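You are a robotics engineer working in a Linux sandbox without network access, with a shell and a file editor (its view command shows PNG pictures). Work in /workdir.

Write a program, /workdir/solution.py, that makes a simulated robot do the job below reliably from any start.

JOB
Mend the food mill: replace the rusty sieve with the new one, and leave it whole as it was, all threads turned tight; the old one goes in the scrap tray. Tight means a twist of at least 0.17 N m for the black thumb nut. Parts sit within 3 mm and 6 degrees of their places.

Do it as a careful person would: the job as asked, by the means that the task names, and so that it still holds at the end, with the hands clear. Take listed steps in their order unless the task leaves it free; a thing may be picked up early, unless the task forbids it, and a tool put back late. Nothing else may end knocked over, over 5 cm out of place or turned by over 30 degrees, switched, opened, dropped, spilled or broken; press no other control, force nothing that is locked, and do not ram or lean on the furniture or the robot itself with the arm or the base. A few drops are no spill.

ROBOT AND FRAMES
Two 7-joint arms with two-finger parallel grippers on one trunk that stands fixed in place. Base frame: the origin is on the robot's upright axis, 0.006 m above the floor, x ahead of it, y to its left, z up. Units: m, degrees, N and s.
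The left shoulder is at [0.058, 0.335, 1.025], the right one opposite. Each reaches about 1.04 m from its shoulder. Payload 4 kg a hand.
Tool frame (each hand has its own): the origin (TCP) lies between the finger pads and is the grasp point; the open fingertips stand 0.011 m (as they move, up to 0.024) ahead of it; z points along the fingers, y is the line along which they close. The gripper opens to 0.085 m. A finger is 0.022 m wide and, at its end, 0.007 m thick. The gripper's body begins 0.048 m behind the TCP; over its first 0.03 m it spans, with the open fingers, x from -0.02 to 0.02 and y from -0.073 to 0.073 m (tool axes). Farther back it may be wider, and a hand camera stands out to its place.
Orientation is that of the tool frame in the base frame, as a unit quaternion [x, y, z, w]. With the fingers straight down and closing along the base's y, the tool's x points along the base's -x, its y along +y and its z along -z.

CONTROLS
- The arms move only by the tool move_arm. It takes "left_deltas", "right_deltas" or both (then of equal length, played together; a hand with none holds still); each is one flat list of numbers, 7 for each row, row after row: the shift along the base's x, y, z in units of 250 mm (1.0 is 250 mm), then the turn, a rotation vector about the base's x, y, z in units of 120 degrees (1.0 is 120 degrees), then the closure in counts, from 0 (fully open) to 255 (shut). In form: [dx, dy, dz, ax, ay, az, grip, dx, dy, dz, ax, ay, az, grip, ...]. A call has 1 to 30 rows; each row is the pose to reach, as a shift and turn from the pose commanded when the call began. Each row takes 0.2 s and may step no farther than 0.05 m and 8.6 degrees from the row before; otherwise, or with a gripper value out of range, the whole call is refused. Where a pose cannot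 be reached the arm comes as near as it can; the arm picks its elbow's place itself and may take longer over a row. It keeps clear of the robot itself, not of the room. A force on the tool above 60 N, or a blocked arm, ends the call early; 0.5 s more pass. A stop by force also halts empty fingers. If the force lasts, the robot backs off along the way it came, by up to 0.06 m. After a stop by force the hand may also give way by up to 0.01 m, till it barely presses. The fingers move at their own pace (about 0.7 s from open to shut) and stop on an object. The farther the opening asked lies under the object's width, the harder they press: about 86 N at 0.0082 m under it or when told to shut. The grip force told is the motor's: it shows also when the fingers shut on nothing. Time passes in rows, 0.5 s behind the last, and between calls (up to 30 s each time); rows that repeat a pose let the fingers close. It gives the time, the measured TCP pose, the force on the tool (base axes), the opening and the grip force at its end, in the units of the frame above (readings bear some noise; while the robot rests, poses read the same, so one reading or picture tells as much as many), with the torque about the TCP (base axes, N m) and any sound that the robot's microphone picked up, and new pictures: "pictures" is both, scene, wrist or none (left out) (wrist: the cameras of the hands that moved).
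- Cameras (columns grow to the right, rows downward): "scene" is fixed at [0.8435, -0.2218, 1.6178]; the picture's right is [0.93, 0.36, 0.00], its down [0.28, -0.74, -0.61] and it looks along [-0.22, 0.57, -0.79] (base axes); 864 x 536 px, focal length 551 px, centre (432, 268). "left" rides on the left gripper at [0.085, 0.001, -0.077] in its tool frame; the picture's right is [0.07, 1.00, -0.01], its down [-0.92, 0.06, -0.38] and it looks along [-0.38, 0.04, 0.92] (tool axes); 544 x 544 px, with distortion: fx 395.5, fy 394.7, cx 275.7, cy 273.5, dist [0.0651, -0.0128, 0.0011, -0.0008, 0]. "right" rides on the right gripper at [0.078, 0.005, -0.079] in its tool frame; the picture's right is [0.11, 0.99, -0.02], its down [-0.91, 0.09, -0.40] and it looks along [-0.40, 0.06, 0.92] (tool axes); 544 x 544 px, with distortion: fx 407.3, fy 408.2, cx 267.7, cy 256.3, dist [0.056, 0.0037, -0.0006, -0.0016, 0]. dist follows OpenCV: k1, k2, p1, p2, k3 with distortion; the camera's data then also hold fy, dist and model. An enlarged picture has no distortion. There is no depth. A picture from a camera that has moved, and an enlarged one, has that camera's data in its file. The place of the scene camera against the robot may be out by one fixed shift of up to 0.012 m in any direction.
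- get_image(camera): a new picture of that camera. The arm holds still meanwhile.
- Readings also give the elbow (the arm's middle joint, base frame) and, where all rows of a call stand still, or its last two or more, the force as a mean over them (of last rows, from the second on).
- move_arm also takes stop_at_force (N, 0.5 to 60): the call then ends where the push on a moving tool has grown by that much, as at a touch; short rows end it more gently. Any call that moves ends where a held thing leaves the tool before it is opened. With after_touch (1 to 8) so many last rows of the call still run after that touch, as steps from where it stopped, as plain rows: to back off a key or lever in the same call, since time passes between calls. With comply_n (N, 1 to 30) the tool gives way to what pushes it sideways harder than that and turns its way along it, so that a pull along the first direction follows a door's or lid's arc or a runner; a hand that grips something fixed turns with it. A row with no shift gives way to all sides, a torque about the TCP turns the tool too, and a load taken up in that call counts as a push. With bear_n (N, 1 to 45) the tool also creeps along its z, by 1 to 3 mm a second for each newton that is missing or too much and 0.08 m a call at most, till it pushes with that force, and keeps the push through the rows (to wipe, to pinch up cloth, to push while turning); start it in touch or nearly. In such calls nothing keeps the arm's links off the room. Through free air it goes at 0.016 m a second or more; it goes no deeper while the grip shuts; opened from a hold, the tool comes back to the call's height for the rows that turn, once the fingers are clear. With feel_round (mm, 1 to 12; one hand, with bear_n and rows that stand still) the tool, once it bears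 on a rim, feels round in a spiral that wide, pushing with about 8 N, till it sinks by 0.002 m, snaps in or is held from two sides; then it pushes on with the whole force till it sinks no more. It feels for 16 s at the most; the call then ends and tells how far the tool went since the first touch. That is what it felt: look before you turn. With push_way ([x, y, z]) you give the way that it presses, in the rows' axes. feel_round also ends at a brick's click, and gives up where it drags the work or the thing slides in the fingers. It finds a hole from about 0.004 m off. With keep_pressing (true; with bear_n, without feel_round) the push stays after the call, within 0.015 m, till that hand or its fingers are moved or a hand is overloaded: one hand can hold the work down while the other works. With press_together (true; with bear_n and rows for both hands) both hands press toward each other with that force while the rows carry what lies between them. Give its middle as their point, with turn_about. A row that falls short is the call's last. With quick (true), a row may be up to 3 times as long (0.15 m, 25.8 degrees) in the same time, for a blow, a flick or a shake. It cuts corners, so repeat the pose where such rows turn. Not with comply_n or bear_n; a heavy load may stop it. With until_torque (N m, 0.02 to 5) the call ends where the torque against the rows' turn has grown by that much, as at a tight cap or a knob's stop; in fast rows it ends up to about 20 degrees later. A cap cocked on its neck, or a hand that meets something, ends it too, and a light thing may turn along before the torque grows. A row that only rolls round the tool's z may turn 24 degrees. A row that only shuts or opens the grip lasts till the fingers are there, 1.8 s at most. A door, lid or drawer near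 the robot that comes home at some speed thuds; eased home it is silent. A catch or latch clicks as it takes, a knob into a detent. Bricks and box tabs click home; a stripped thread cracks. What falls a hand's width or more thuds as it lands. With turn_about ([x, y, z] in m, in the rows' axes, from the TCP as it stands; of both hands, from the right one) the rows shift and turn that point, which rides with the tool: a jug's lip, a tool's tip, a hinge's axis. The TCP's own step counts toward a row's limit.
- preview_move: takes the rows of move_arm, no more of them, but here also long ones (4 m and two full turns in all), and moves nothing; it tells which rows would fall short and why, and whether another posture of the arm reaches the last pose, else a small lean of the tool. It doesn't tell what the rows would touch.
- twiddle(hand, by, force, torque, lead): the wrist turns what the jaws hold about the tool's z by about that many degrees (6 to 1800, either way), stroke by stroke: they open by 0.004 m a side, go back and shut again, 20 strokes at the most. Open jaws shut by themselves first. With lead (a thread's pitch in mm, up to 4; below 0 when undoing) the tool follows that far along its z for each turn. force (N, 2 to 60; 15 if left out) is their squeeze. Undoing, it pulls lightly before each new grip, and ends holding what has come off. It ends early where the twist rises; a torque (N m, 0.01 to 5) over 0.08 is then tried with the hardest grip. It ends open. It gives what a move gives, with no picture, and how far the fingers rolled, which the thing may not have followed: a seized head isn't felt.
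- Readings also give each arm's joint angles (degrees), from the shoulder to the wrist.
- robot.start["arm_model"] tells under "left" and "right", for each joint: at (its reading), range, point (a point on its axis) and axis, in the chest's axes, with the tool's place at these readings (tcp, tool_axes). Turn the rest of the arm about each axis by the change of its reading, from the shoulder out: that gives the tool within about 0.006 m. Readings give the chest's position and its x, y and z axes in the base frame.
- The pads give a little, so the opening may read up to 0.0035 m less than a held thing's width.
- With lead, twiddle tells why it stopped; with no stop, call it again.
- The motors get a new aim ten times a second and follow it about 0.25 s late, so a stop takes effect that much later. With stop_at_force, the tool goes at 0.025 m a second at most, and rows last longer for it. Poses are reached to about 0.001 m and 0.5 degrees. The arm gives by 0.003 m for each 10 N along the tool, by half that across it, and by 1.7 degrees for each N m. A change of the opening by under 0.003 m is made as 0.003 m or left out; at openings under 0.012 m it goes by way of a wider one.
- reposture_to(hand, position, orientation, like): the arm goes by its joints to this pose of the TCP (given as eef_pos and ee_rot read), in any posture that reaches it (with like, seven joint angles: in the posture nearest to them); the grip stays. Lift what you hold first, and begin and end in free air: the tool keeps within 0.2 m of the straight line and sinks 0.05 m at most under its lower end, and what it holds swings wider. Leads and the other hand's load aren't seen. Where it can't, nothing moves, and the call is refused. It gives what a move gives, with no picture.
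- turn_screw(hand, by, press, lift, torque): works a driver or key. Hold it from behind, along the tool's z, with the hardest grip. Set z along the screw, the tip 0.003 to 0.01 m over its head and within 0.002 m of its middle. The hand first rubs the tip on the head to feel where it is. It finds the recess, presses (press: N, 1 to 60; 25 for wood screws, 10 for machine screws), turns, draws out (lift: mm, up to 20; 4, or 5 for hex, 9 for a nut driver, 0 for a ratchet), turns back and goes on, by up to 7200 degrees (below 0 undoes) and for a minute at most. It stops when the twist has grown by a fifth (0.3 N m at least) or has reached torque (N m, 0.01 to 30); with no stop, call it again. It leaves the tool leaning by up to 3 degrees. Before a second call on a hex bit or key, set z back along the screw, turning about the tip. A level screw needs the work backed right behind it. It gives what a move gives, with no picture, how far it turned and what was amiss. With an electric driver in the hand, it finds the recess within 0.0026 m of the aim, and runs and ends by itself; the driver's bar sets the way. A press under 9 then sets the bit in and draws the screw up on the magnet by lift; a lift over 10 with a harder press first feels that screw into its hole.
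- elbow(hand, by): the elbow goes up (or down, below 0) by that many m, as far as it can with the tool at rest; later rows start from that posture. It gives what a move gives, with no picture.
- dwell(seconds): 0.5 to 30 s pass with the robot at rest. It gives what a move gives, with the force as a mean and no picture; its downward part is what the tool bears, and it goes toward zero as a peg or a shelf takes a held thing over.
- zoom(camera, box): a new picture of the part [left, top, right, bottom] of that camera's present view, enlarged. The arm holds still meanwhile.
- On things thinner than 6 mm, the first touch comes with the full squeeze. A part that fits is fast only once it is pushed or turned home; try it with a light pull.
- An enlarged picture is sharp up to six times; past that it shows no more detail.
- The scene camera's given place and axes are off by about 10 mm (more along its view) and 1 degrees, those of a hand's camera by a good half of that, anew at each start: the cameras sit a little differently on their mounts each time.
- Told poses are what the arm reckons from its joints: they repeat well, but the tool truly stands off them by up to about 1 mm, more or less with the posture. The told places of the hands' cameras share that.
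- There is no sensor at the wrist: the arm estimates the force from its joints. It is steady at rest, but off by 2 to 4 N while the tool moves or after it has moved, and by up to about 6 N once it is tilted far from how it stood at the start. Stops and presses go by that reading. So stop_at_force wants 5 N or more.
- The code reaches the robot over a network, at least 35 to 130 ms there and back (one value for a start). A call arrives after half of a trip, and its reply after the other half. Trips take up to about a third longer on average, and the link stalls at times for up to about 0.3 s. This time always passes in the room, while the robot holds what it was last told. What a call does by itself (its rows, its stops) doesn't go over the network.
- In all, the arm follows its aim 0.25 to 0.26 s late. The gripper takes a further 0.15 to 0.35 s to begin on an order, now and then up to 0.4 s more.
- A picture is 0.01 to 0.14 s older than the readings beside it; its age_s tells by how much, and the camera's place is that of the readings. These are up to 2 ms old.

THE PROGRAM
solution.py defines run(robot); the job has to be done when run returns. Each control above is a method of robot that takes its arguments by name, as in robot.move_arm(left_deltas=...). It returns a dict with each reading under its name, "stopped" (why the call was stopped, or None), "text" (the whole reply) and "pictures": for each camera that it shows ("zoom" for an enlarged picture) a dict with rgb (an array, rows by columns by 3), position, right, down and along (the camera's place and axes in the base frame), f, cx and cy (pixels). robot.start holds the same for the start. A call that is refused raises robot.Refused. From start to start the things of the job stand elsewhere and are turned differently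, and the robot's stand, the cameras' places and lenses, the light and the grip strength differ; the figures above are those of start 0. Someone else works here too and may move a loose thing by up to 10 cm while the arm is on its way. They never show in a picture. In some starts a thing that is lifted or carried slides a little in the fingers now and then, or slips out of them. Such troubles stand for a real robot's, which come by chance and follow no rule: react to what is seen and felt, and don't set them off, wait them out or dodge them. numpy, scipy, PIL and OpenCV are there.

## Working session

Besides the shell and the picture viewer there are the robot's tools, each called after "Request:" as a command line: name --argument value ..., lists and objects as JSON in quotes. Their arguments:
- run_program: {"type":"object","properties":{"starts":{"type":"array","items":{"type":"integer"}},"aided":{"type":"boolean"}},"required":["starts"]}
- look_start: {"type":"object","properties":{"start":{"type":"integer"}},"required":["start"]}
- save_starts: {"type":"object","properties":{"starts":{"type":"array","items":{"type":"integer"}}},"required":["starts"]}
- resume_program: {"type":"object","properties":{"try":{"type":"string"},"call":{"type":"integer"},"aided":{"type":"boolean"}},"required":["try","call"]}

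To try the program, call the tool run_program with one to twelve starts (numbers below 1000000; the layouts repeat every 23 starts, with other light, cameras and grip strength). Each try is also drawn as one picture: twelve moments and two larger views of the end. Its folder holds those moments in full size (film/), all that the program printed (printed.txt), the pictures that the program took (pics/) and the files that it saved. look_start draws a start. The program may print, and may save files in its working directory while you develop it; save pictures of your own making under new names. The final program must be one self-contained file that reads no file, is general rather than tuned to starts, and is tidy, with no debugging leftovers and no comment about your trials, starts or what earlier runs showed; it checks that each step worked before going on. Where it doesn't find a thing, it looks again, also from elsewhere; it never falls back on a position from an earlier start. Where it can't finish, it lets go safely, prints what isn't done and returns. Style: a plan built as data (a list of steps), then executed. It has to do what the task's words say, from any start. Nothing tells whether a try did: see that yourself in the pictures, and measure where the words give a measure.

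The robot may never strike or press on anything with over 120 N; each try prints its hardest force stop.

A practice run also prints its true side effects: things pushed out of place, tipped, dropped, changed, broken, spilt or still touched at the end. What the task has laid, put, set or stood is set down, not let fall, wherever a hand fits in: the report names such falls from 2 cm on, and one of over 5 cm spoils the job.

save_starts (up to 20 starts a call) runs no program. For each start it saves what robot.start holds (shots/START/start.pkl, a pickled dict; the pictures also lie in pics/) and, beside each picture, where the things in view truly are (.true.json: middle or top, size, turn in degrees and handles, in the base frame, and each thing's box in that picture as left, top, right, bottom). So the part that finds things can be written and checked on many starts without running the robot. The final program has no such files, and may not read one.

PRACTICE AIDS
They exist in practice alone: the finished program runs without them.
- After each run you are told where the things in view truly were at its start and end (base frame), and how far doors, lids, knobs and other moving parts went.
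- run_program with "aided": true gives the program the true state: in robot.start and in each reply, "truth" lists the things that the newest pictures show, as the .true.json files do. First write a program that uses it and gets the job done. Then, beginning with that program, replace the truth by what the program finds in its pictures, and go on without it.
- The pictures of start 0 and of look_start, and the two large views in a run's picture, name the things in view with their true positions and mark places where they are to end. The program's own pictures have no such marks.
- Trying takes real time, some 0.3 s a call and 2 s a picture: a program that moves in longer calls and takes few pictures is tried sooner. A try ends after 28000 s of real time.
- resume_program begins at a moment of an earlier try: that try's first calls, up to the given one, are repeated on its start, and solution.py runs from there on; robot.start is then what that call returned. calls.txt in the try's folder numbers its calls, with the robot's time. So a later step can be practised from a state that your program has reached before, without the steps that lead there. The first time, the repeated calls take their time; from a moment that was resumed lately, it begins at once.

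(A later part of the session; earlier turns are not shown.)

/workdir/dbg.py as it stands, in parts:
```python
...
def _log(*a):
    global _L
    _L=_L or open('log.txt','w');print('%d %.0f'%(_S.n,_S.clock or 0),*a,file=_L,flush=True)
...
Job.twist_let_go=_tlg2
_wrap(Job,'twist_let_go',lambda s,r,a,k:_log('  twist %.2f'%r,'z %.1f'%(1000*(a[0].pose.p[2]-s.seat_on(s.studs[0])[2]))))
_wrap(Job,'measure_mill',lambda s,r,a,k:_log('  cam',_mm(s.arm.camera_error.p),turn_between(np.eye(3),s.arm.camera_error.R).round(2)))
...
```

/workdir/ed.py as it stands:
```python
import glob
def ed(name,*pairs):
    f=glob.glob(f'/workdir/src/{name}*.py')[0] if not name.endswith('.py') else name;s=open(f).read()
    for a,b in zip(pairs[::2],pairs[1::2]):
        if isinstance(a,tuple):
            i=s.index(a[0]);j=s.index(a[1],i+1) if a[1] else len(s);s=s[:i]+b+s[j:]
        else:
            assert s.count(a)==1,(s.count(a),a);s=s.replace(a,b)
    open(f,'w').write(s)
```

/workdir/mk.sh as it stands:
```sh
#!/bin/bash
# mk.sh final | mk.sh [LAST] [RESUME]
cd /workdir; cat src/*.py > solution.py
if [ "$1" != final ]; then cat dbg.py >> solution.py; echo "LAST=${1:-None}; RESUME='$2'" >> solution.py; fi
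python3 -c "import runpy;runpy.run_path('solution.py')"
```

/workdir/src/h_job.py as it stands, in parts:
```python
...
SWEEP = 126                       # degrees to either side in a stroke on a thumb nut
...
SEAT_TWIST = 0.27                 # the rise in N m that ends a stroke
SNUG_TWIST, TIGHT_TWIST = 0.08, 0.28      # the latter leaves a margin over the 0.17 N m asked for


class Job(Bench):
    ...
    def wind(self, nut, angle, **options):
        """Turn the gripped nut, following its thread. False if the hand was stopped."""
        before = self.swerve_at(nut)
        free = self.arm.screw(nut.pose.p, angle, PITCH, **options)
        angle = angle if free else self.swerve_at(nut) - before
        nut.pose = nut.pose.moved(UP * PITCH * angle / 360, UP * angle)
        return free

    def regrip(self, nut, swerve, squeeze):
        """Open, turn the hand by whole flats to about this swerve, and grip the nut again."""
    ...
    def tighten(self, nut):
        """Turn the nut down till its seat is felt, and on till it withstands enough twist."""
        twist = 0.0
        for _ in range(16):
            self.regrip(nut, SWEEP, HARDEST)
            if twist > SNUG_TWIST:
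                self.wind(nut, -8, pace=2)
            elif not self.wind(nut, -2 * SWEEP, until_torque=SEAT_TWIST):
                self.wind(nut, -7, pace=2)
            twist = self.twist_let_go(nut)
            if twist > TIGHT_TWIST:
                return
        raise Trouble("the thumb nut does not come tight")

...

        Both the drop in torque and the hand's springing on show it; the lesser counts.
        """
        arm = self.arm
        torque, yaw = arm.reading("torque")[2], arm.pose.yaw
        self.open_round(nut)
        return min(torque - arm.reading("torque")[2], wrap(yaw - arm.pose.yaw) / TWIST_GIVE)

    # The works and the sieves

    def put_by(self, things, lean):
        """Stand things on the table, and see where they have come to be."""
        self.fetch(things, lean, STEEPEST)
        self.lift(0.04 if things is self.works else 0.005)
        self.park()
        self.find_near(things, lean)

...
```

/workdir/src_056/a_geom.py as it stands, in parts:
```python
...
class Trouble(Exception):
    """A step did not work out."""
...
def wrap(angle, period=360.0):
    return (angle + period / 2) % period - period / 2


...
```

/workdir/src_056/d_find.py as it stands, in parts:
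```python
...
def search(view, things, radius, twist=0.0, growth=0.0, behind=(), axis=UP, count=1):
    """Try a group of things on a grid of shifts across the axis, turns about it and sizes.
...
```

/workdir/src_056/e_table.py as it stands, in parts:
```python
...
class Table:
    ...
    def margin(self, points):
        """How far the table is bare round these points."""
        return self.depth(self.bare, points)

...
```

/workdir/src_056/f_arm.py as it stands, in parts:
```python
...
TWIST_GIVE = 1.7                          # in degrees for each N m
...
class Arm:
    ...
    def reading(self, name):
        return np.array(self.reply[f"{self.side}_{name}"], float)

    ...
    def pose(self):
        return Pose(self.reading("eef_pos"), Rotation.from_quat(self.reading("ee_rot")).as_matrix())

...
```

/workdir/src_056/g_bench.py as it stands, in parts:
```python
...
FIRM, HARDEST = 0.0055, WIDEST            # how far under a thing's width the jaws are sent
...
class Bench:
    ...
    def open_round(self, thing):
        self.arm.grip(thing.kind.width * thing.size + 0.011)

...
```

Request:
run_program --starts '[182,183,184,185,186,187,188,189,190,194]'

```text
start 182: the program ran to its end; ended at 906 s after 383 calls; force stops 0; side effects: none; picture: runs/057_start182/film.png
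truly, at the start (base frame, m): food mill bowl middle [0.605, 0.499, 0.766], turned -87.0 degrees; new sieve middle [0.73, 0.215, 0.73], turned -57.0 degrees; mill paddle middle [0.608, 0.445, 0.78], turned -87.0 degrees; blue mill bridge middle [0.608, 0.446, 0.799], turned -87.0 degrees; black thumb nut middle [0.509, 0.44, 0.813], turned 48.0 degrees; black thumb nut middle [0.706, 0.451, 0.813], turned -87.0 degrees; mill crank middle [0.609, 0.417, 0.825], turned -87.0 degrees; rusty sieve middle [0.608, 0.446, 0.749], turned -87.0 degrees; scrap top [0.848, 0.091, 0.723], turned -62.0 degrees; tablecloth clip middle [0.593, -0.22, 0.741], turned 32.0 degrees
truly, at the end (base frame, m): food mill bowl middle [0.602, 0.502, 0.766], turned -85.0 degrees; new sieve middle [0.606, 0.448, 0.749], turned -155.0 degrees; mill paddle middle [0.606, 0.448, 0.78], turned -87.0 degrees; blue mill bridge middle [0.606, 0.449, 0.799], turned -85.0 degrees; black thumb nut middle [0.508, 0.44, 0.813], turned 64.0 degrees; black thumb nut middle [0.704, 0.456, 0.813], turned -63.0 degrees; mill crank middle [0.608, 0.42, 0.825], turned -87.0 degrees; rusty sieve middle [0.849, 0.093, 0.734], turned 6.0 degrees; scrap top [0.848, 0.091, 0.723], turned -62.0 degrees
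The mill is mended.

start 183: the program ran to its end; ended at 795 s after 333 calls; force stops 0; side effects: none; picture: runs/057_start183/film.png
truly, at the start (base frame, m): food mill bowl middle [0.519, 0.638, 0.763], turned -56.0 degrees; new sieve middle [0.608, 0.393, 0.725], turned -70.0 degrees; mill paddle middle [0.551, 0.59, 0.777], turned -56.0 degrees; blue mill bridge middle [0.551, 0.591, 0.797], turned -56.0 degrees; black thumb nut middle [0.465, 0.532, 0.812], turned -56.0 degrees; black thumb nut middle [0.638, 0.649, 0.814], turned 46.0 degrees; mill crank middle [0.568, 0.566, 0.825], turned -56.0 degrees; rusty sieve middle [0.551, 0.591, 0.745], turned -56.0 degrees; scrap top [0.807, 0.363, 0.717], turned -29.0 degrees; tablecloth clip middle [0.645, -0.016, 0.735], turned 51.0 degrees
truly, at the end (base frame, m): food mill bowl middle [0.519, 0.638, 0.763], turned -55.0 degrees; new sieve middle [0.551, 0.592, 0.745], turned -148.0 degrees; mill paddle middle [0.551, 0.592, 0.777], turned -56.0 degrees; blue mill bridge middle [0.551, 0.591, 0.797], turned -55.0 degrees; black thumb nut middle [0.466, 0.531, 0.812], turned 171.0 degrees; black thumb nut middle [0.637, 0.651, 0.812], turned -51.0 degrees; mill crank middle [0.568, 0.567, 0.825], turned -56.0 degrees; rusty sieve middle [0.807, 0.363, 0.729], turned 21.0 degrees; scrap top [0.807, 0.363, 0.717], turned -29.0 degrees
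The mill is mended.

start 184: the program ran to its end; ended at 875 s after 378 calls; force stops 0; side effects: none; picture: runs/057_start184/film.png
truly, at the start (base frame, m): food mill bowl middle [0.586, 0.601, 0.761], turned -56.0 degrees; new sieve middle [0.718, 0.376, 0.725], turned 21.0 degrees; mill paddle middle [0.616, 0.557, 0.774], turned -56.0 degrees; blue mill bridge middle [0.616, 0.557, 0.793], turned -56.0 degrees; black thumb nut middle [0.535, 0.502, 0.807], turned -56.0 degrees; black thumb nut middle [0.697, 0.612, 0.808], turned 162.0 degrees; mill crank middle [0.632, 0.534, 0.819], turned -56.0 degrees; rusty sieve middle [0.616, 0.557, 0.744], turned -56.0 degrees; scrap top [0.864, 0.178, 0.718], turned -36.0 degrees; tablecloth clip middle [0.636, -0.12, 0.736], turned 39.0 degrees
truly, at the end (base frame, m): food mill bowl middle [0.585, 0.602, 0.761], turned -55.0 degrees; new sieve middle [0.614, 0.558, 0.744], turned -59.0 degrees; mill paddle middle [0.615, 0.557, 0.774], turned -57.0 degrees; blue mill bridge middle [0.615, 0.558, 0.793], turned -55.0 degrees; black thumb nut middle [0.536, 0.502, 0.807], turned -124.0 degrees; black thumb nut middle [0.696, 0.614, 0.807], turned 64.0 degrees; mill crank middle [0.63, 0.534, 0.819], turned -57.0 degrees; rusty sieve middle [0.865, 0.178, 0.73], turned 9.0 degrees; scrap top [0.864, 0.178, 0.718], turned -36.0 degrees
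The mill is mended.

start 185: the program ran to its end; ended at 793 s after 330 calls; force stops 0; side effects: none; picture: runs/057_start185/film.png
truly, at the start (base frame, m): food mill bowl middle [0.547, 0.594, 0.761], turned -48.0 degrees; new sieve middle [0.675, 0.381, 0.725], turned -42.0 degrees; mill paddle middle [0.583, 0.553, 0.775], turned -48.0 degrees; blue mill bridge middle [0.583, 0.553, 0.795], turned -48.0 degrees; black thumb nut middle [0.508, 0.486, 0.811], turned -171.0 degrees; black thumb nut middle [0.658, 0.62, 0.81], turned -76.0 degrees; mill crank middle [0.603, 0.532, 0.821], turned -48.0 degrees; rusty sieve middle [0.583, 0.553, 0.744], turned -48.0 degrees; scrap top [0.834, 0.31, 0.717], turned -55.0 degrees
truly, at the end (base frame, m): food mill bowl middle [0.547, 0.595, 0.761], turned -48.0 degrees; new sieve middle [0.582, 0.554, 0.744], turned -114.0 degrees; mill paddle middle [0.583, 0.554, 0.775], turned -49.0 degrees; blue mill bridge middle [0.583, 0.554, 0.795], turned -48.0 degrees; black thumb nut middle [0.509, 0.487, 0.809], turned 62.0 degrees; black thumb nut middle [0.659, 0.622, 0.809], turned 129.0 degrees; mill crank middle [0.602, 0.533, 0.821], turned -49.0 degrees; rusty sieve middle [0.835, 0.309, 0.729], turned 18.0 degrees; scrap top [0.834, 0.31, 0.717], turned -55.0 degrees; leaflet middle [0.942, 0.624, 0.844], turned -40.0 degrees
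The mill is mended.

start 186: the program ran to its end; ended at 768 s after 325 calls; force stops 0; side effects: none; picture: runs/057_start186/film.png
truly, at the start (base frame, m): food mill bowl middle [0.671, 0.415, 0.761], turned -92.0 degrees; new sieve middle [0.865, 0.238, 0.724], turned 147.0 degrees; mill paddle middle [0.669, 0.359, 0.776], turned -92.0 degrees; blue mill bridge middle [0.669, 0.359, 0.796], turned -92.0 degrees; black thumb nut middle [0.567, 0.363, 0.811], turned -46.0 degrees; black thumb nut middle [0.771, 0.355, 0.81], turned 37.0 degrees; mill crank middle [0.668, 0.33, 0.822], turned -92.0 degrees; rusty sieve middle [0.669, 0.359, 0.744], turned -92.0 degrees; scrap top [0.9, 0.091, 0.716], turned -75.0 degrees; tablecloth clip middle [0.64, -0.218, 0.735], turned 32.0 degrees; magazine middle [0.777, -0.504, 0.788], turned 26.0 degrees; magazine middle [0.778, -0.491, 0.778], turned 45.0 degrees; magazine middle [0.781, -0.511, 0.798], turned 29.0 degrees; magazine middle [0.779, -0.491, 0.768], turned 20.0 degrees; magazine middle [0.79, -0.505, 0.758], turned 24.0 degrees
truly, at the end (base frame, m): food mill bowl middle [0.669, 0.417, 0.761], turned -92.0 degrees; new sieve middle [0.666, 0.361, 0.744], turned 40.0 degrees; mill paddle middle [0.666, 0.361, 0.776], turned -91.0 degrees; blue mill bridge middle [0.667, 0.36, 0.796], turned -92.0 degrees; black thumb nut middle [0.565, 0.364, 0.81], turned -83.0 degrees; black thumb nut middle [0.77, 0.358, 0.81], turned -150.0 degrees; mill crank middle [0.666, 0.331, 0.822], turned -91.0 degrees; rusty sieve middle [0.9, 0.091, 0.728], turned 8.0 degrees; scrap top [0.9, 0.091, 0.716], turned -75.0 degrees
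The mill is mended.

start 187: the program ran to its end; ended at 969 s after 413 calls; force stops 0; side effects: none; picture: runs/057_start187/film.png
truly, at the start (base frame, m): food mill bowl middle [0.519, 0.642, 0.775], turned -51.0 degrees; new sieve middle [0.715, 0.417, 0.74], turned -41.0 degrees; mill paddle middle [0.553, 0.6, 0.789], turned -51.0 degrees; blue mill bridge middle [0.553, 0.6, 0.808], turned -51.0 degrees; black thumb nut middle [0.476, 0.539, 0.822], turned -51.0 degrees; black thumb nut middle [0.629, 0.661, 0.823], turned -112.0 degrees; mill crank middle [0.57, 0.578, 0.834], turned -51.0 degrees; rusty sieve middle [0.553, 0.6, 0.759], turned -51.0 degrees; scrap top [0.818, 0.312, 0.733], turned -51.0 degrees; tablecloth clip middle [0.665, -0.03, 0.751], turned 50.0 degrees
truly, at the end (base frame, m): food mill bowl middle [0.516, 0.643, 0.775], turned -49.0 degrees; new sieve middle [0.55, 0.603, 0.759], turned -115.0 degrees; mill paddle middle [0.551, 0.602, 0.789], turned -51.0 degrees; blue mill bridge middle [0.551, 0.602, 0.808], turned -50.0 degrees; black thumb nut middle [0.477, 0.539, 0.822], turned 147.0 degrees; black thumb nut middle [0.625, 0.666, 0.822], turned -53.0 degrees; mill crank middle [0.568, 0.58, 0.834], turned -51.0 degrees; rusty sieve middle [0.82, 0.313, 0.744], turned 17.0 degrees; scrap top [0.818, 0.312, 0.733], turned -51.0 degrees
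Trouble: stopped in row 8 (left hand): the held thing left the tool; the commanded pose is now the measured one
The mill is mended.

start 188: the program ran to its end; ended at 799 s after 339 calls; force stops 0; side effects: none; picture: runs/057_start188/film.png
truly, at the start (base frame, m): food mill bowl middle [0.64, 0.483, 0.765], turned -38.0 degrees; new sieve middle [0.834, 0.307, 0.728], turned 34.0 degrees; mill paddle middle [0.684, 0.449, 0.779], turned -38.0 degrees; blue mill bridge middle [0.684, 0.449, 0.798], turned -38.0 degrees; black thumb nut middle [0.621, 0.37, 0.814], turned 24.0 degrees; black thumb nut middle [0.746, 0.528, 0.813], turned 83.0 degrees; mill crank middle [0.707, 0.431, 0.825], turned -38.0 degrees; rusty sieve middle [0.684, 0.449, 0.747], turned -38.0 degrees; scrap top [0.93, 0.048, 0.721], turned -68.0 degrees; tablecloth clip middle [0.668, -0.227, 0.739], turned 32.0 degrees; magazine middle [0.804, -0.501, 0.782], turned 45.0 degrees; magazine middle [0.803, -0.514, 0.792], turned 26.0 degrees; magazine middle [0.807, -0.521, 0.802], turned 29.0 degrees; magazine middle [0.805, -0.501, 0.772], turned 19.0 degrees; magazine middle [0.816, -0.515, 0.762], turned 23.0 degrees
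truly, at the end (base frame, m): food mill bowl middle [0.638, 0.483, 0.765], turned -37.0 degrees; new sieve middle [0.681, 0.45, 0.747], turned -23.0 degrees; mill paddle middle [0.682, 0.449, 0.779], turned -40.0 degrees; blue mill bridge middle [0.681, 0.449, 0.798], turned -37.0 degrees; black thumb nut middle [0.621, 0.369, 0.813], turned 120.0 degrees; black thumb nut middle [0.743, 0.53, 0.813], turned 84.0 degrees; mill crank middle [0.704, 0.431, 0.825], turned -40.0 degrees; rusty sieve middle [0.93, 0.049, 0.732], turned -1.0 degrees; scrap top [0.93, 0.048, 0.721], turned -68.0 degrees
The mill is mended.

start 189: the program ran to its end; ended at 989 s after 467 calls; force stops 0; side effects: none; picture: runs/057_start189/film.png
truly, at the start (base frame, m): food mill bowl middle [0.565, 0.65, 0.768], turned -60.0 degrees; new sieve middle [0.854, 0.436, 0.732], turned -70.0 degrees; mill paddle middle [0.591, 0.603, 0.781], turned -60.0 degrees; blue mill bridge middle [0.591, 0.603, 0.8], turned -60.0 degrees; black thumb nut middle [0.506, 0.555, 0.815], turned 169.0 degrees; black thumb nut middle [0.676, 0.652, 0.815], turned -113.0 degrees; mill crank middle [0.605, 0.579, 0.826], turned -60.0 degrees; rusty sieve middle [0.591, 0.603, 0.751], turned -60.0 degrees; scrap top [0.905, 0.285, 0.725], turned -40.0 degrees; tablecloth clip middle [0.703, -0.053, 0.743], turned 42.0 degrees
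truly, at the end (base frame, m): food mill bowl middle [0.564, 0.65, 0.768], turned -59.0 degrees; new sieve middle [0.591, 0.603, 0.751], turned -155.0 degrees; mill paddle middle [0.591, 0.603, 0.781], turned -60.0 degrees; blue mill bridge middle [0.591, 0.603, 0.8], turned -60.0 degrees; black thumb nut middle [0.506, 0.554, 0.814], turned 86.0 degrees; black thumb nut middle [0.675, 0.654, 0.814], turned 146.0 degrees; mill crank middle [0.605, 0.578, 0.826], turned -60.0 degrees; rusty sieve middle [0.905, 0.288, 0.736], turned 14.0 degrees; scrap top [0.905, 0.285, 0.725], turned -40.0 degrees
Trouble: the thumb nut does not come tight
The mill is mended.

start 190: the program ran to its end; ended at 821 s after 349 calls; force stops 0; side effects: none; picture: runs/057_start190/film.png
truly, at the start (base frame, m): food mill bowl middle [0.589, 0.639, 0.759], turned -63.0 degrees; new sieve middle [0.785, 0.361, 0.722], turned -153.0 degrees; mill paddle middle [0.614, 0.589, 0.773], turned -63.0 degrees; blue mill bridge middle [0.614, 0.59, 0.793], turned -63.0 degrees; black thumb nut middle [0.523, 0.544, 0.808], turned 130.0 degrees; black thumb nut middle [0.705, 0.635, 0.808], turned 178.0 degrees; mill crank middle [0.627, 0.563, 0.819], turned -63.0 degrees; rusty sieve middle [0.614, 0.59, 0.741], turned -63.0 degrees; scrap top [0.89, 0.175, 0.714], turned -57.0 degrees; tablecloth clip middle [0.687, -0.137, 0.732], turned 40.0 degrees; magazine middle [0.869, -0.407, 0.795], turned 38.0 degrees; magazine middle [0.864, -0.4, 0.785], turned 34.0 degrees; magazine middle [0.863, -0.387, 0.775], turned 53.0 degrees
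truly, at the end (base frame, m): food mill bowl middle [0.588, 0.64, 0.759], turned -63.0 degrees; new sieve middle [0.613, 0.59, 0.741], turned 123.0 degrees; mill paddle middle [0.613, 0.59, 0.773], turned -63.0 degrees; blue mill bridge middle [0.614, 0.59, 0.793], turned -63.0 degrees; black thumb nut middle [0.523, 0.543, 0.807], turned -66.0 degrees; black thumb nut middle [0.704, 0.637, 0.807], turned 146.0 degrees; mill crank middle [0.626, 0.564, 0.819], turned -63.0 degrees; rusty sieve middle [0.891, 0.175, 0.726], turned 8.0 degrees; scrap top [0.89, 0.175, 0.714], turned -57.0 degrees
The mill is mended.

start 194: the program ran to its end; ended at 835 s after 347 calls; force stops 0; side effects: none; picture: runs/057_start194/film.png
truly, at the start (base frame, m): food mill bowl middle [0.499, 0.603, 0.762], turned -45.0 degrees; new sieve middle [0.724, 0.539, 0.725], turned -146.0 degrees; mill paddle middle [0.538, 0.563, 0.776], turned -45.0 degrees; blue mill bridge middle [0.538, 0.563, 0.797], turned -45.0 degrees; black thumb nut middle [0.465, 0.49, 0.812], turned -97.0 degrees; black thumb nut middle [0.612, 0.635, 0.813], turned -162.0 degrees; mill crank middle [0.559, 0.542, 0.824], turned -45.0 degrees; rusty sieve middle [0.538, 0.563, 0.745], turned -45.0 degrees; scrap top [0.814, 0.401, 0.717], turned -29.0 degrees
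truly, at the end (base frame, m): food mill bowl middle [0.498, 0.603, 0.762], turned -45.0 degrees; new sieve middle [0.536, 0.563, 0.745], turned 131.0 degrees; mill paddle middle [0.537, 0.562, 0.776], turned -45.0 degrees; blue mill bridge middle [0.538, 0.563, 0.797], turned -45.0 degrees; black thumb nut middle [0.465, 0.491, 0.811], turned 30.0 degrees; black thumb nut middle [0.611, 0.636, 0.811], turned 52.0 degrees; mill crank middle [0.557, 0.542, 0.824], turned -45.0 degrees; rusty sieve middle [0.814, 0.4, 0.729], turned 24.0 degrees; scrap top [0.814, 0.401, 0.717], turned -29.0 degrees
The mill is mended.
```

```bash
cd /workdir && python3 sm.py 057 | cut -c1-260; grep -E "STEP 1[34]|parts|twist [-0-9]|nut height|TROUBLE|stud \(|feel|!!" runs/057_start189/log.txt | awk '$1>235' | cut -c1-135 | grep -v parts | head -70
```

```text
057_start182 tw 0.21 0.13 0.24 0.30 .25 .45 | 0.00 0.00 0.05 0.09 .29 | h -0.2-----+ 0.0-----+ 0.1 -1.4 F6@101l/s4 ev  low 
057_start183 tw 0.09 0.09 0.02 .21 .40 | .05 0.05 .29 | h 1.0--+ -0.8---+ -1.8 -1.8 F8@118l/s5 ev  low 279b.55
057_start184 tw 0.01 .00 .00 0.03 .33 | 0.00 0.38 0.14 .22 .24 0.03 .20 .20 .28 .34 | h 0.1---+ -0.6----+ -1.7 -1.5 F6@55l/s4 ev  low 
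057_start185 tw .00 0.00 .00 .30 | .00 0.02 .00 .34 | h 0.7---+ 0.5-+ 0.0 -1.1 F8@82l/s4 ev  low 
057_start186 tw 0.36 .00 .36 | 0.04 0.24 .30 | h 0.0--+ 0.7--+ -0.3 0.2 F5@74l/s4 ev 260/s14?thumb low 263t.52
057_start187 tw 0.34 0.09 0.19 0.02 0.05 .39 | 0.05 0.10 .04 0.10 .00 .48 | h 0.5----+ -0.3------+ -0.2 0.2 F8@125l/s5 ev 316/s14:thud 316/s14! low 
057_start188 tw 0.01 .02 .00 .36 | .03 .08 .36 | h 0.0---+ 1.0---+ -1.1 0.2 F6@79l/s4 ev  low 
057_start189 tw .00 0.02 .00 0.06 .27 .25 .00 .27 .21 .16 .19 .17 .27 .17 .28 .09 | .25 .18 .22 .20 .30 | 0.27 0.05 0.01 .00 .10 .28 .36 | h 0.5----+ 2.1-------+ -0.4 0.1 0.2 F7@274l/s13 ev 359/s13! low 115b.55
057_start190 tw 0.09 0.09 0.02 .19 .05 .53 | .00 0.01 .40 | h 0.3---+ 0.5----+ -1.3 0.0 F7@71l/s4 ev  low 
057_start194 tw 0.09 0.05 0.02 .43 | .04 0.05 .00 .20 .50 | h 1.2---+ 0.7----+ 0.1 0.0 F8@70l/s4 ev  low 
236 507     feel 5 l p(588.6 601.4 771.1) e(0.7 0.4 1.3) r0.2 F[1, 0, 2] Tz0.17 w10.9 g31 j[-30, 46, -4, 98, 11, 15, -10]
245 522     feel 9 l p(368.1 800.1 815.5) e(-0.5 0.8 0.4) r0.4 F[1, 1, 3] Tz0.25 w33.9 g0 j[-59, 39, -3, 103, 5, 18, -4]
248 528   seen stud (523.3 673.4 720.0) yaw 45.0 tilt 0.0 size 0.939 share 0.39
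248 528   seen stud (662.7 533.9 720.0) yaw 45.0 tilt 0.0 size 0.939 share 0.66
250 534     feel 10 l p(588.5 602.2 837.1) e(-0.2 0.8 0.9) r0.3 F[1, 0, 0] Tz-0.03 w22.4 g31 j[-33, 40, -9, 96, 12, 25, -9]
254 538   seen stud (523.4 673.1 720.0) yaw 45.0 tilt 0.0 size 0.939 share 0.45
254 538   seen stud (662.9 533.7 720.0) yaw 45.0 tilt 0.0 size 0.939 share 0.55
257 543   seen stud (523.3 673.2 720.0) yaw 45.0 tilt 0.0 size 0.939 share 0.45
257 543   seen stud (662.8 533.8 720.0) yaw 45.0 tilt 0.0 size 0.939 share 0.47
260 548   seen stud (523.2 673.1 720.0) yaw 45.1 tilt 0.0 size 0.939 share 0.41
260 548   seen stud (662.8 533.8 720.0) yaw 45.1 tilt 0.0 size 0.939 share 0.47
262 554     feel 12 r p(473.6 483.7 800.9) e(-0.0 -0.0 0.2) r0.4 F[0, 1, 0] Tz-0.15 w48.6 g0 j[93, 88, 62, 56, -8, -5, -63]
263 556 STEP 13 screw the second thumb nut tight real 1218 mem 304
268 564     feel 9 l p(692.1 414.3 748.2) e(0.0 0.7 -0.9) r0.5 F[0, 2, 2] Tz0.05 w33.3 g0 j[-13, 63, -13, 60, 14, 59, -7]
271 571   seen stud (662.8 533.9 720.0) yaw 45.4 tilt 0.0 size 0.939 share 0.57
271 571   stud ('(-0.3 0.4 0.0)', 0.6)
273 575     feel 4 l p(662.2 534.4 838.3) e(-0.2 0.2 1.4) r0.4 F[-1, 0, 5] Tz0.24 w24.0 g19 j[-13, 55, 14, 57, -13, 69, -118]
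296 645   twist 0.00 z 2.9
300 657   twist -0.02 z 2.2
303 671     !! move_arm stopped in row 21 (left hand): the torque grew by the amount asked; the commanded pose is now the measured one
305 674   twist 0.00 z 1.5
309 685   twist -0.06 z 0.8
312 694     !! move_arm stopped in row 11 (left hand): the torque grew by the amount asked; the commanded pose is now the measured one
314 697   twist 0.27 z 0.5
318 704   twist 0.25 z 0.5
322 709   twist 0.00 z 0.5
325 712     !! move_arm stopped in row 2 (left hand): the torque grew by the amount asked; the commanded pose is now the measured one
327 714   twist 0.27 z 0.4
331 719   twist 0.21 z 0.4
335 724   twist 0.16 z 0.4
339 729   twist 0.19 z 0.4
343 734   twist 0.17 z 0.4
347 739   twist 0.27 z 0.3
351 744   twist 0.17 z 0.3
355 749   twist 0.28 z 0.3
359 754   twist 0.09 z 0.3
359 754 TROUBLE the thumb nut does not come tight
361 756 STEP 13 screw the second thumb nut tight real 1728 mem 304
364 758   nut height -0.44 (662.6 532.3 804.5) off stud (0.3 0.3 -0.4) []
366 763     feel 9 l p(662.7 531.1 831.5) e(0.1 -1.2 0.1) r0.4 F[-1, -1, 0] Tz0.07 w34.9 g0 j[-13, 56, 14, 58, -13, 68, -111]
369 766     !! move_arm stopped in row 2 (left hand): the torque grew by the amount asked; the commanded pose is now the measured one
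371 769   twist 0.25 z -0.5
375 774   twist 0.18 z -0.5
379 779   twist 0.22 z -0.5
383 784   twist 0.20 z -0.5
387 789   twist 0.30 z -0.6
390 794   nut height 0.14 (662.3 531.9 805.1) off stud (0.0 -0.1 0.1) []
390 794 STEP 14 screw the first thumb nut tight real 1818 mem 304
394 804     feel 9 l p(521.3 823.9 747.8) e(-0.0 0.1 -0.4) r0.3 F[0, 2, 0] Tz0.04 w35.2 g0 j[-49, 68, -5, 46, 5, 66, -1]
397 810   seen stud (525.3 672.7 720.0) yaw 44.5 tilt 0.0 size 0.939 share 0.59
397 810   stud ('(-0.4 0.2 0.0)', 0.66)
399 814     feel 4 l p(524.2 673.0 838.1) e(-0.2 0.3 0.6) r0.4 F[0, 2, 3] Tz0.24 w24.3 g18 j[-26, 48, 20, 75, -18, 60, -113]
421 884   twist -0.27 z 2.4
425 900   twist -0.05 z 1.7
429 912   twist -0.01 z 1.0
433 926   twist 0.00 z 0.3
436 934     !! move_arm stopped in row 7 (left hand): the torque grew by the amount asked; the commanded pose is now the measured one
438 937   twist 0.10 z 0.0
442 943   twist 0.28 z 0.0
446 947   twist 0.36 z 0.0
449 953   nut height 0.25 (525.4 672.9 805.2) off stud (-0.0 0.0 0.3) []
456 970     feel 9 l p(629.7 566.9 816.9) e(-0.0 0.4 0.9) r0.4 F[1, 0, 0] Tz0.11 w31.4 g0 j[-17, 54, 11, 64, -10, 63, -106]
```

```bash
cd /workdir && awk '$1>=310 && $1<=388' runs/057_start189/log.txt | grep -E "screw|grip|parts" | awk '{ if($3=="parts") print "   parts",$4,$5; else { s=""; for(i=1;i<=NF;i++) if($i ~ /^(r[0-9]|Tz|w[0-9]|g[0-9])/) s=s" "$i; printf "%s %s%s |", $1,substr($3,1,1) $4,s } }' | cut -c1-200; for d in runs/05[67]*; do echo -n "${d#*start}:$(grep -o ' g[0-9]* ' $d/log.txt | sort | uniq -c | sort -k2.2n | awk '$1>8' | tail -1 | awk '{print $2}') "; done
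```

```text
310 s22 r0.3 Tz0.01 w34.9 g0 |311 g1 r0.2 Tz0.06 w24.0 g30 |312 s22 r0.0 Tz-0.18 w24.0 g31 |313 s4 r0.7 Tz0.27 w24.3 g31 |314 g1 r0.3 Tz0.00 w35.2 g0 |   parts 0.27 0.27
315 s13 r0.5 Tz-0.01 w35.2 g0 |316 g1 r0.4 Tz-0.11 w24.0 g30 |317 s5 r0.7 Tz0.15 w24.0 g31 |318 g1 r0.2 Tz-0.10 w34.9 g0 |   parts 0.25 0.34
319 s1 r0.2 Tz-0.09 w34.9 g0 |320 g1 r0.2 Tz-0.08 w24.0 g31 |321 s5 r0.5 Tz0.39 w24.0 g31 |322 g1 r0.5 Tz0.10 w34.9 g0 |   parts 0.29 0.00
323 s1 r0.5 Tz0.11 w34.9 g0 |324 g1 r0.5 Tz0.07 w24.0 g31 |325 s22 r0.0 Tz-0.15 w24.0 g31 |326 s4 r0.8 Tz0.43 w24.0 g31 |327 g1 r0.3 Tz0.16 w35.2 g0 |   parts 0.27 0.30
328 s1 r0.3 Tz0.16 w35.2 g0 |329 g1 r0.3 Tz0.03 w24.0 g31 |330 s5 r0.7 Tz0.28 w24.3 g31 |331 g1 r0.2 Tz0.07 w35.2 g0 |   parts 0.21 0.30
332 s4 r0.5 Tz0.00 w35.2 g0 |333 g1 r0.5 Tz0.03 w24.0 g31 |334 s5 r0.8 Tz0.24 w24.0 g31 |335 g1 r0.3 Tz0.08 w34.9 g0 |   parts 0.16 0.28
336 s1 r0.3 Tz0.08 w34.9 g0 |337 g1 r0.3 Tz0.01 w24.0 g31 |338 s5 r0.7 Tz0.41 w24.0 g31 |339 g1 r0.3 Tz0.22 w34.9 g0 |   parts 0.19 0.28
340 s1 r0.3 Tz0.22 w34.9 g0 |341 g1 r0.3 Tz0.16 w24.0 g31 |342 s5 r0.9 Tz0.37 w24.0 g31 |343 g1 r0.5 Tz0.20 w34.9 g0 |   parts 0.17 0.27
344 s1 r0.5 Tz0.19 w34.9 g0 |345 g1 r0.5 Tz0.15 w24.0 g31 |346 s5 r0.9 Tz0.38 w24.0 g31 |347 g1 r0.4 Tz0.11 w35.2 g0 |   parts 0.27 0.30
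348 s4 r0.4 Tz0.01 w35.2 g0 |349 g1 r0.4 Tz0.09 w24.0 g30 |350 s5 r0.8 Tz0.14 w24.0 g31 |351 g1 r0.4 Tz-0.03 w34.9 g0 |   parts 0.17 0.28
352 s1 r0.4 Tz-0.03 w34.9 g0 |353 g1 r0.4 Tz-0.03 w24.0 g31 |354 s5 r0.7 Tz0.31 w24.0 g30 |355 g1 r0.3 Tz0.00 w35.2 g0 |   parts 0.31 0.28
356 s1 r0.4 Tz0.01 w35.2 g0 |357 g1 r0.4 Tz-0.05 w24.3 g30 |358 s5 r0.8 Tz0.13 w24.0 g31 |359 g1 r0.3 Tz0.04 w34.9 g0 |   parts 0.09 0.30
360 g1 r0.3 Tz0.03 w44.8 g0 |361 S13 |362 g1 r0.3 Tz0.04 w34.9 g0 |367 s1 r0.4 Tz0.04 w34.9 g0 |368 g1 r0.4 Tz-0.01 w24.0 g30 |369 s22 r0.0 Tz-0.10 w23.7 g31 |370 s4 r0.8 Tz0.47 w24.0 g31 |371 g1 r0.3
372 s4 r0.5 Tz0.06 w35.2 g0 |373 g1 r0.1 Tz0.04 w24.0 g31 |374 s5 r0.7 Tz0.30 w24.0 g30 |375 g1 r0.2 Tz0.12 w34.9 g0 |   parts 0.18 0.34
376 s1 r0.3 Tz0.11 w34.9 g0 |377 g1 r0.2 Tz0.09 w24.0 g31 |378 s5 r0.7 Tz0.22 w24.0 g31 |379 g1 r0.2 Tz0.00 w34.9 g0 |   parts 0.22 0.28
380 s1 r0.2 Tz0.00 w34.9 g0 |381 g1 r0.2 Tz0.06 w24.0 g31 |382 s5 r0.6 Tz0.24 w24.0 g31 |383 g1 r0.3 Tz0.04 w34.9 g0 |   parts 0.20 0.21
384 s1 r0.3 Tz0.04 w34.9 g0 |385 g1 r0.3 Tz0.09 w24.0 g31 |386 s5 r0.9 Tz0.42 w24.0 g31 |387 g1 r0.4 Tz0.10 w35.2 g0 |   parts 0.32 0.30
172:g0 173:g0 174:g0 175:g0 176:g0 177:g0 178:g0 179:g0 180:g0 181:g0 182:g0 183:g0 184:g0 185:g0 186:g0 187:g0 188:g0 189:g0 190:g0 194:g0 
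```

```bash
cd /workdir && cat > t40.py <<'E'
import glob,re,numpy as np
rows=[]
for d in sorted(glob.glob('runs/0[45]*')):
    try: L=open(d+'/log.txt').read().split('\n')
    except: continue
    g=[int(m[1]) for l in L for m in [re.search(r' w(?:2[3-6])\.\d g(\d+) ',l)] if m and ' screw ' in l]
    P=[(float(l.split()[3]),float(l.split()[4])) for l in L if ' parts ' in l]
    P=[p for p in P if p[0]>0.12 and (p[1]>0.12 or p[0]>0.2)]
    if g and P: rows.append((max(g),d[5:].replace('_start','/'),len(P),' '.join('%.2f'%((a+b)/2) for a,b in P[:12])))
for r in sorted(rows): print(*r)
E
python3 t40.py | sed 's/0\././g'
```

```text
30 056/174 2 .34 .32
31 054/162 8 .41 .26 .43 .28 .33 .30 .35 .33
31 057/184 7 .35 .25 .26 .24 .27 .30 .35
31 057/189 18 .27 .30 .14 .29 .26 .22 .24 .22 .29 .23 .30 .28
32 052/162 16 .33 .32 .14 .31 .32 .35 .30 .28 .24 .28 .29 .31
34 049/149 2 .36 .32
34 057/183 3 .28 .42 .34
37 049/146 4 .31 .35 .21 .32
37 056/177 4 .31 .29 .32 .35
38 052/164 4 .28 .36 .48 .39
40 057/182 3 .27 .46 .32
42 056/180 2 .42 .36
48 056/172 2 .58 .47
52 057/186 2 .52 .34
58 056/173 3 .39 .31 .42
58 056/181 2 .32 .47
59 049/159 2 .54 .39
61 049/163 4 .34 .54 .44 .64
62 057/185 2 .40 .35
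68 057/188 2 .39 .40
69 049/150 3 .36 .27 .42
73 057/187 2 .47 .53
74 049/148 5 .59 .11 .28 .35 .52
74 049/152 2 .45 .58
74 050/147 2 .52 .38
74 056/178 3 .52 .33 .59
75 057/194 3 .45 .25 .52
78 057/190 3 .27 .54 .48
81 056/176 2 .37 .30
83 056/179 2 .41 .53
91 049/157 2 .43 .39
92 049/151 3 .33 .30 .55
92 056/175 2 .58 .68
93 049/158 2 .57 .42
97 049/145 2 .45 .29
98 052/165 2 .41 .43
```

```bash
cd /workdir && python3 - <<'E'
from ed import ed
ed('h_', '''SNUG_TWIST, TIGHT_TWIST = 0.08, 0.28      # the latter leaves a margin over the 0.17 N m asked for

''', '''SNUG_TWIST, TIGHT_TWIST = 0.08, 0.17
TWIST_DOUBT = 0.11                # by how much a single reading may be too high


def surely_tight(twists):
    """Whether the latest readings show enough twist; the fewer count, the wider the margin."""
    return any(np.mean(twists[-count:], axis=0).min() > TIGHT_TWIST + TWIST_DOUBT / count ** 0.5
               for count in range(1, len(twists) + 1))

''', ('        twist = 0.0\n        for _ in range(16):','    # The works and the sieves'), '''        twists = []
        for _ in range(24):
            self.regrip(nut, SWEEP, HARDEST)
            if twists and np.mean(twists[-1]) > SNUG_TWIST:
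                self.wind(nut, -8, pace=2)
            elif not self.wind(nut, -2 * SWEEP, until_torque=SEAT_TWIST):
                self.wind(nut, -7, pace=2)
            twists.append(self.twist_let_go(nut))
            if surely_tight(twists):
                return
        raise Trouble("the thumb nut does not come tight")

    def twist_let_go(self, nut):
        """Open the fingers, and give the twist that they had kept up on the nut.

        It is read twice: from the drop in torque, and from how far the hand springs on.
        """
        arm = self.arm
        torque, yaw = arm.reading("torque")[2], arm.pose.yaw
        self.open_round(nut)
        return torque - arm.reading("torque")[2], wrap(yaw - arm.pose.yaw) / TWIST_GIVE

''')
ed('/workdir/dbg.py', "_log('  twist %.2f'%r,", "_log('  twist %.2f'%min(r),")
E
grep -n "STEP 13" runs/057_start189/log.txt | head -1;  awk '$1>=255 && $1<=266' runs/057_start186/log.txt | cut -c1-150 | grep -v view; ./mk.sh 15 057_start189/state13.pkl
```

```text
372:263 556 STEP 13 screw the second thumb nut tight real 1218 mem 304
255 590     grip 1 l p(731.9 281.0 830.8) e(0.2 -1.5 0.2) r1.1 F[-1, 0, 0] Tz0.15 w35.6 g0 j[3, 62, -2, 43, 2, 75, 14]
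255 590   parts 0.36 0.68
255 590   twist 0.36 z 0.0
256 592     move 4 l p(731.5 280.8 861.2) e(-0.2 -1.7 0.6) r1.1 F[-2, 0, 1] Tz-0.05 w35.6 g0 j[3, 60, -2, 41, 2, 79, 14]
257 592     move 2 l p(729.9 280.6 859.3) e(-0.5 -1.3 -0.2) r1.3 F[-1, -1, 2] Tz0.18 w35.6 g0 j[3, 60, -2, 42, 2, 78, 14]
258 592   seen bowl (681.3 371.5 714.2) yaw 28.3 tilt 0.0 size 0.975 share 0.81
258 592   seen bridge (681.9 371.3 714.2) yaw 28.3 tilt 0.0 size 0.975 share 0.72
258 592   nut height -0.27 (729.7 281.1 802.2) off stud (-0.1 -0.2 -0.3) []
258 592 STEP 14 screw the first thumb nut tight real 1310 mem 305
259 597     move 13 l p(539.5 557.9 771.1) e(-0.4 -1.5 -0.3) r0.8 F[-1, 0, 1] Tz0.11 w35.6 g0 j[-22, 48, 6, 88, -7, 44, 3]
260 597   NOT SIGHTED thumb nut
261 600     grip 1 l p(539.7 557.9 771.9) e(-0.2 -1.5 0.5) r0.8 F[-1, 0, 1] Tz0.08 w85.3 g0 j[-22, 48, 6, 88, -7, 44, 3]
262 603     move 8 l p(525.2 563.5 1055.4) e(-0.2 -2.1 -0.7) r1.0 F[-1, -1, -1] Tz0.04 w85.3 g0 j[-21, 14, 8, 92, -4, 52, 4]
263 603   seen thumb nut (484.6 479.3 714.2) yaw -9.4 tilt 0.0 size 0.975 share 0.52
264 610     grip 1 l p(525.2 563.6 1055.5) e(-0.2 -2.0 -0.6) r1.0 F[-1, -1, -1] Tz0.04 w36.0 g0 j[-21, 14, 8, 92, -4, 52, 4]
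265 613     move 8 l p(484.5 477.6 771.5) e(-0.1 -1.7 0.3) r1.0 F[-1, 0, 0] Tz0.06 w36.0 g0 j[-15, 41, 6, 106, -6, 34, -3]
266 613   seen thumb nut (486.1 478.6 714.2) yaw -8.7 tilt 0.0 size 0.975 share 0.70
```

Request:
resume_program --try "057_start189" --call 263

```text
start 189: the program ran to its end; ended at 875 s after 112 calls; force stops 0; side effects: fm bowl is still touched; picture: runs/058_start189/film.png
truly, at the start (base frame, m): food mill bowl middle [0.565, 0.65, 0.768], turned -60.0 degrees; new sieve middle [0.854, 0.436, 0.732], turned -70.0 degrees; mill paddle middle [0.591, 0.603, 0.781], turned -60.0 degrees; blue mill bridge middle [0.591, 0.603, 0.8], turned -60.0 degrees; black thumb nut middle [0.506, 0.555, 0.815], turned 169.0 degrees; black thumb nut middle [0.676, 0.652, 0.815], turned -113.0 degrees; mill crank middle [0.605, 0.579, 0.826], turned -60.0 degrees; rusty sieve middle [0.591, 0.603, 0.751], turned -60.0 degrees; scrap top [0.905, 0.285, 0.725], turned -40.0 degrees; tablecloth clip middle [0.703, -0.053, 0.743], turned 42.0 degrees
truly, at the end (base frame, m): food mill bowl middle [0.555, 0.565, 0.768], turned 45.0 degrees; new sieve middle [0.593, 0.604, 0.751], turned -51.0 degrees; mill paddle middle [0.594, 0.604, 0.781], turned 44.0 degrees; blue mill bridge middle [0.593, 0.604, 0.8], turned 45.0 degrees; black thumb nut middle [0.662, 0.534, 0.814], turned -163.0 degrees; black thumb nut middle [0.524, 0.673, 0.814], turned -108.0 degrees; mill crank middle [0.614, 0.623, 0.826], turned 44.0 degrees; rusty sieve middle [0.905, 0.288, 0.736], turned 14.0 degrees; scrap top [0.905, 0.285, 0.725], turned -40.0 degrees
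The mill is mended.
```

```bash
cd /workdir && for d in runs/058_*; do echo $d $(grep -E "parts|twist [-0-9]|nut height" $d/log.txt | awk '{ if($3=="parts") printf "[%s %s", $4,$5; else if ($3=="twist") printf " z%s] ", $6; else printf " | " }'); done | cut -c1-620; ls runs/058_start189 | head -8;  ./mk.sh None
```

```text
runs/058_start189 [0.01 0.00 z3.1] [-0.03 0.00 z2.4] [-0.01 0.00 z1.7] [-0.01 0.00 z1.0] [0.30 0.30 z0.8] | [-0.02 0.00 z2.3] [0.02 0.00 z1.6] [0.01 0.00 z0.9] [0.01 0.00 z0.2] [0.27 0.29 z-0.1] [0.33 0.28 z-0.1] |
calls.txt
film
film.png
log.txt
pics
printed.txt
solution.py
state13.pkl
```

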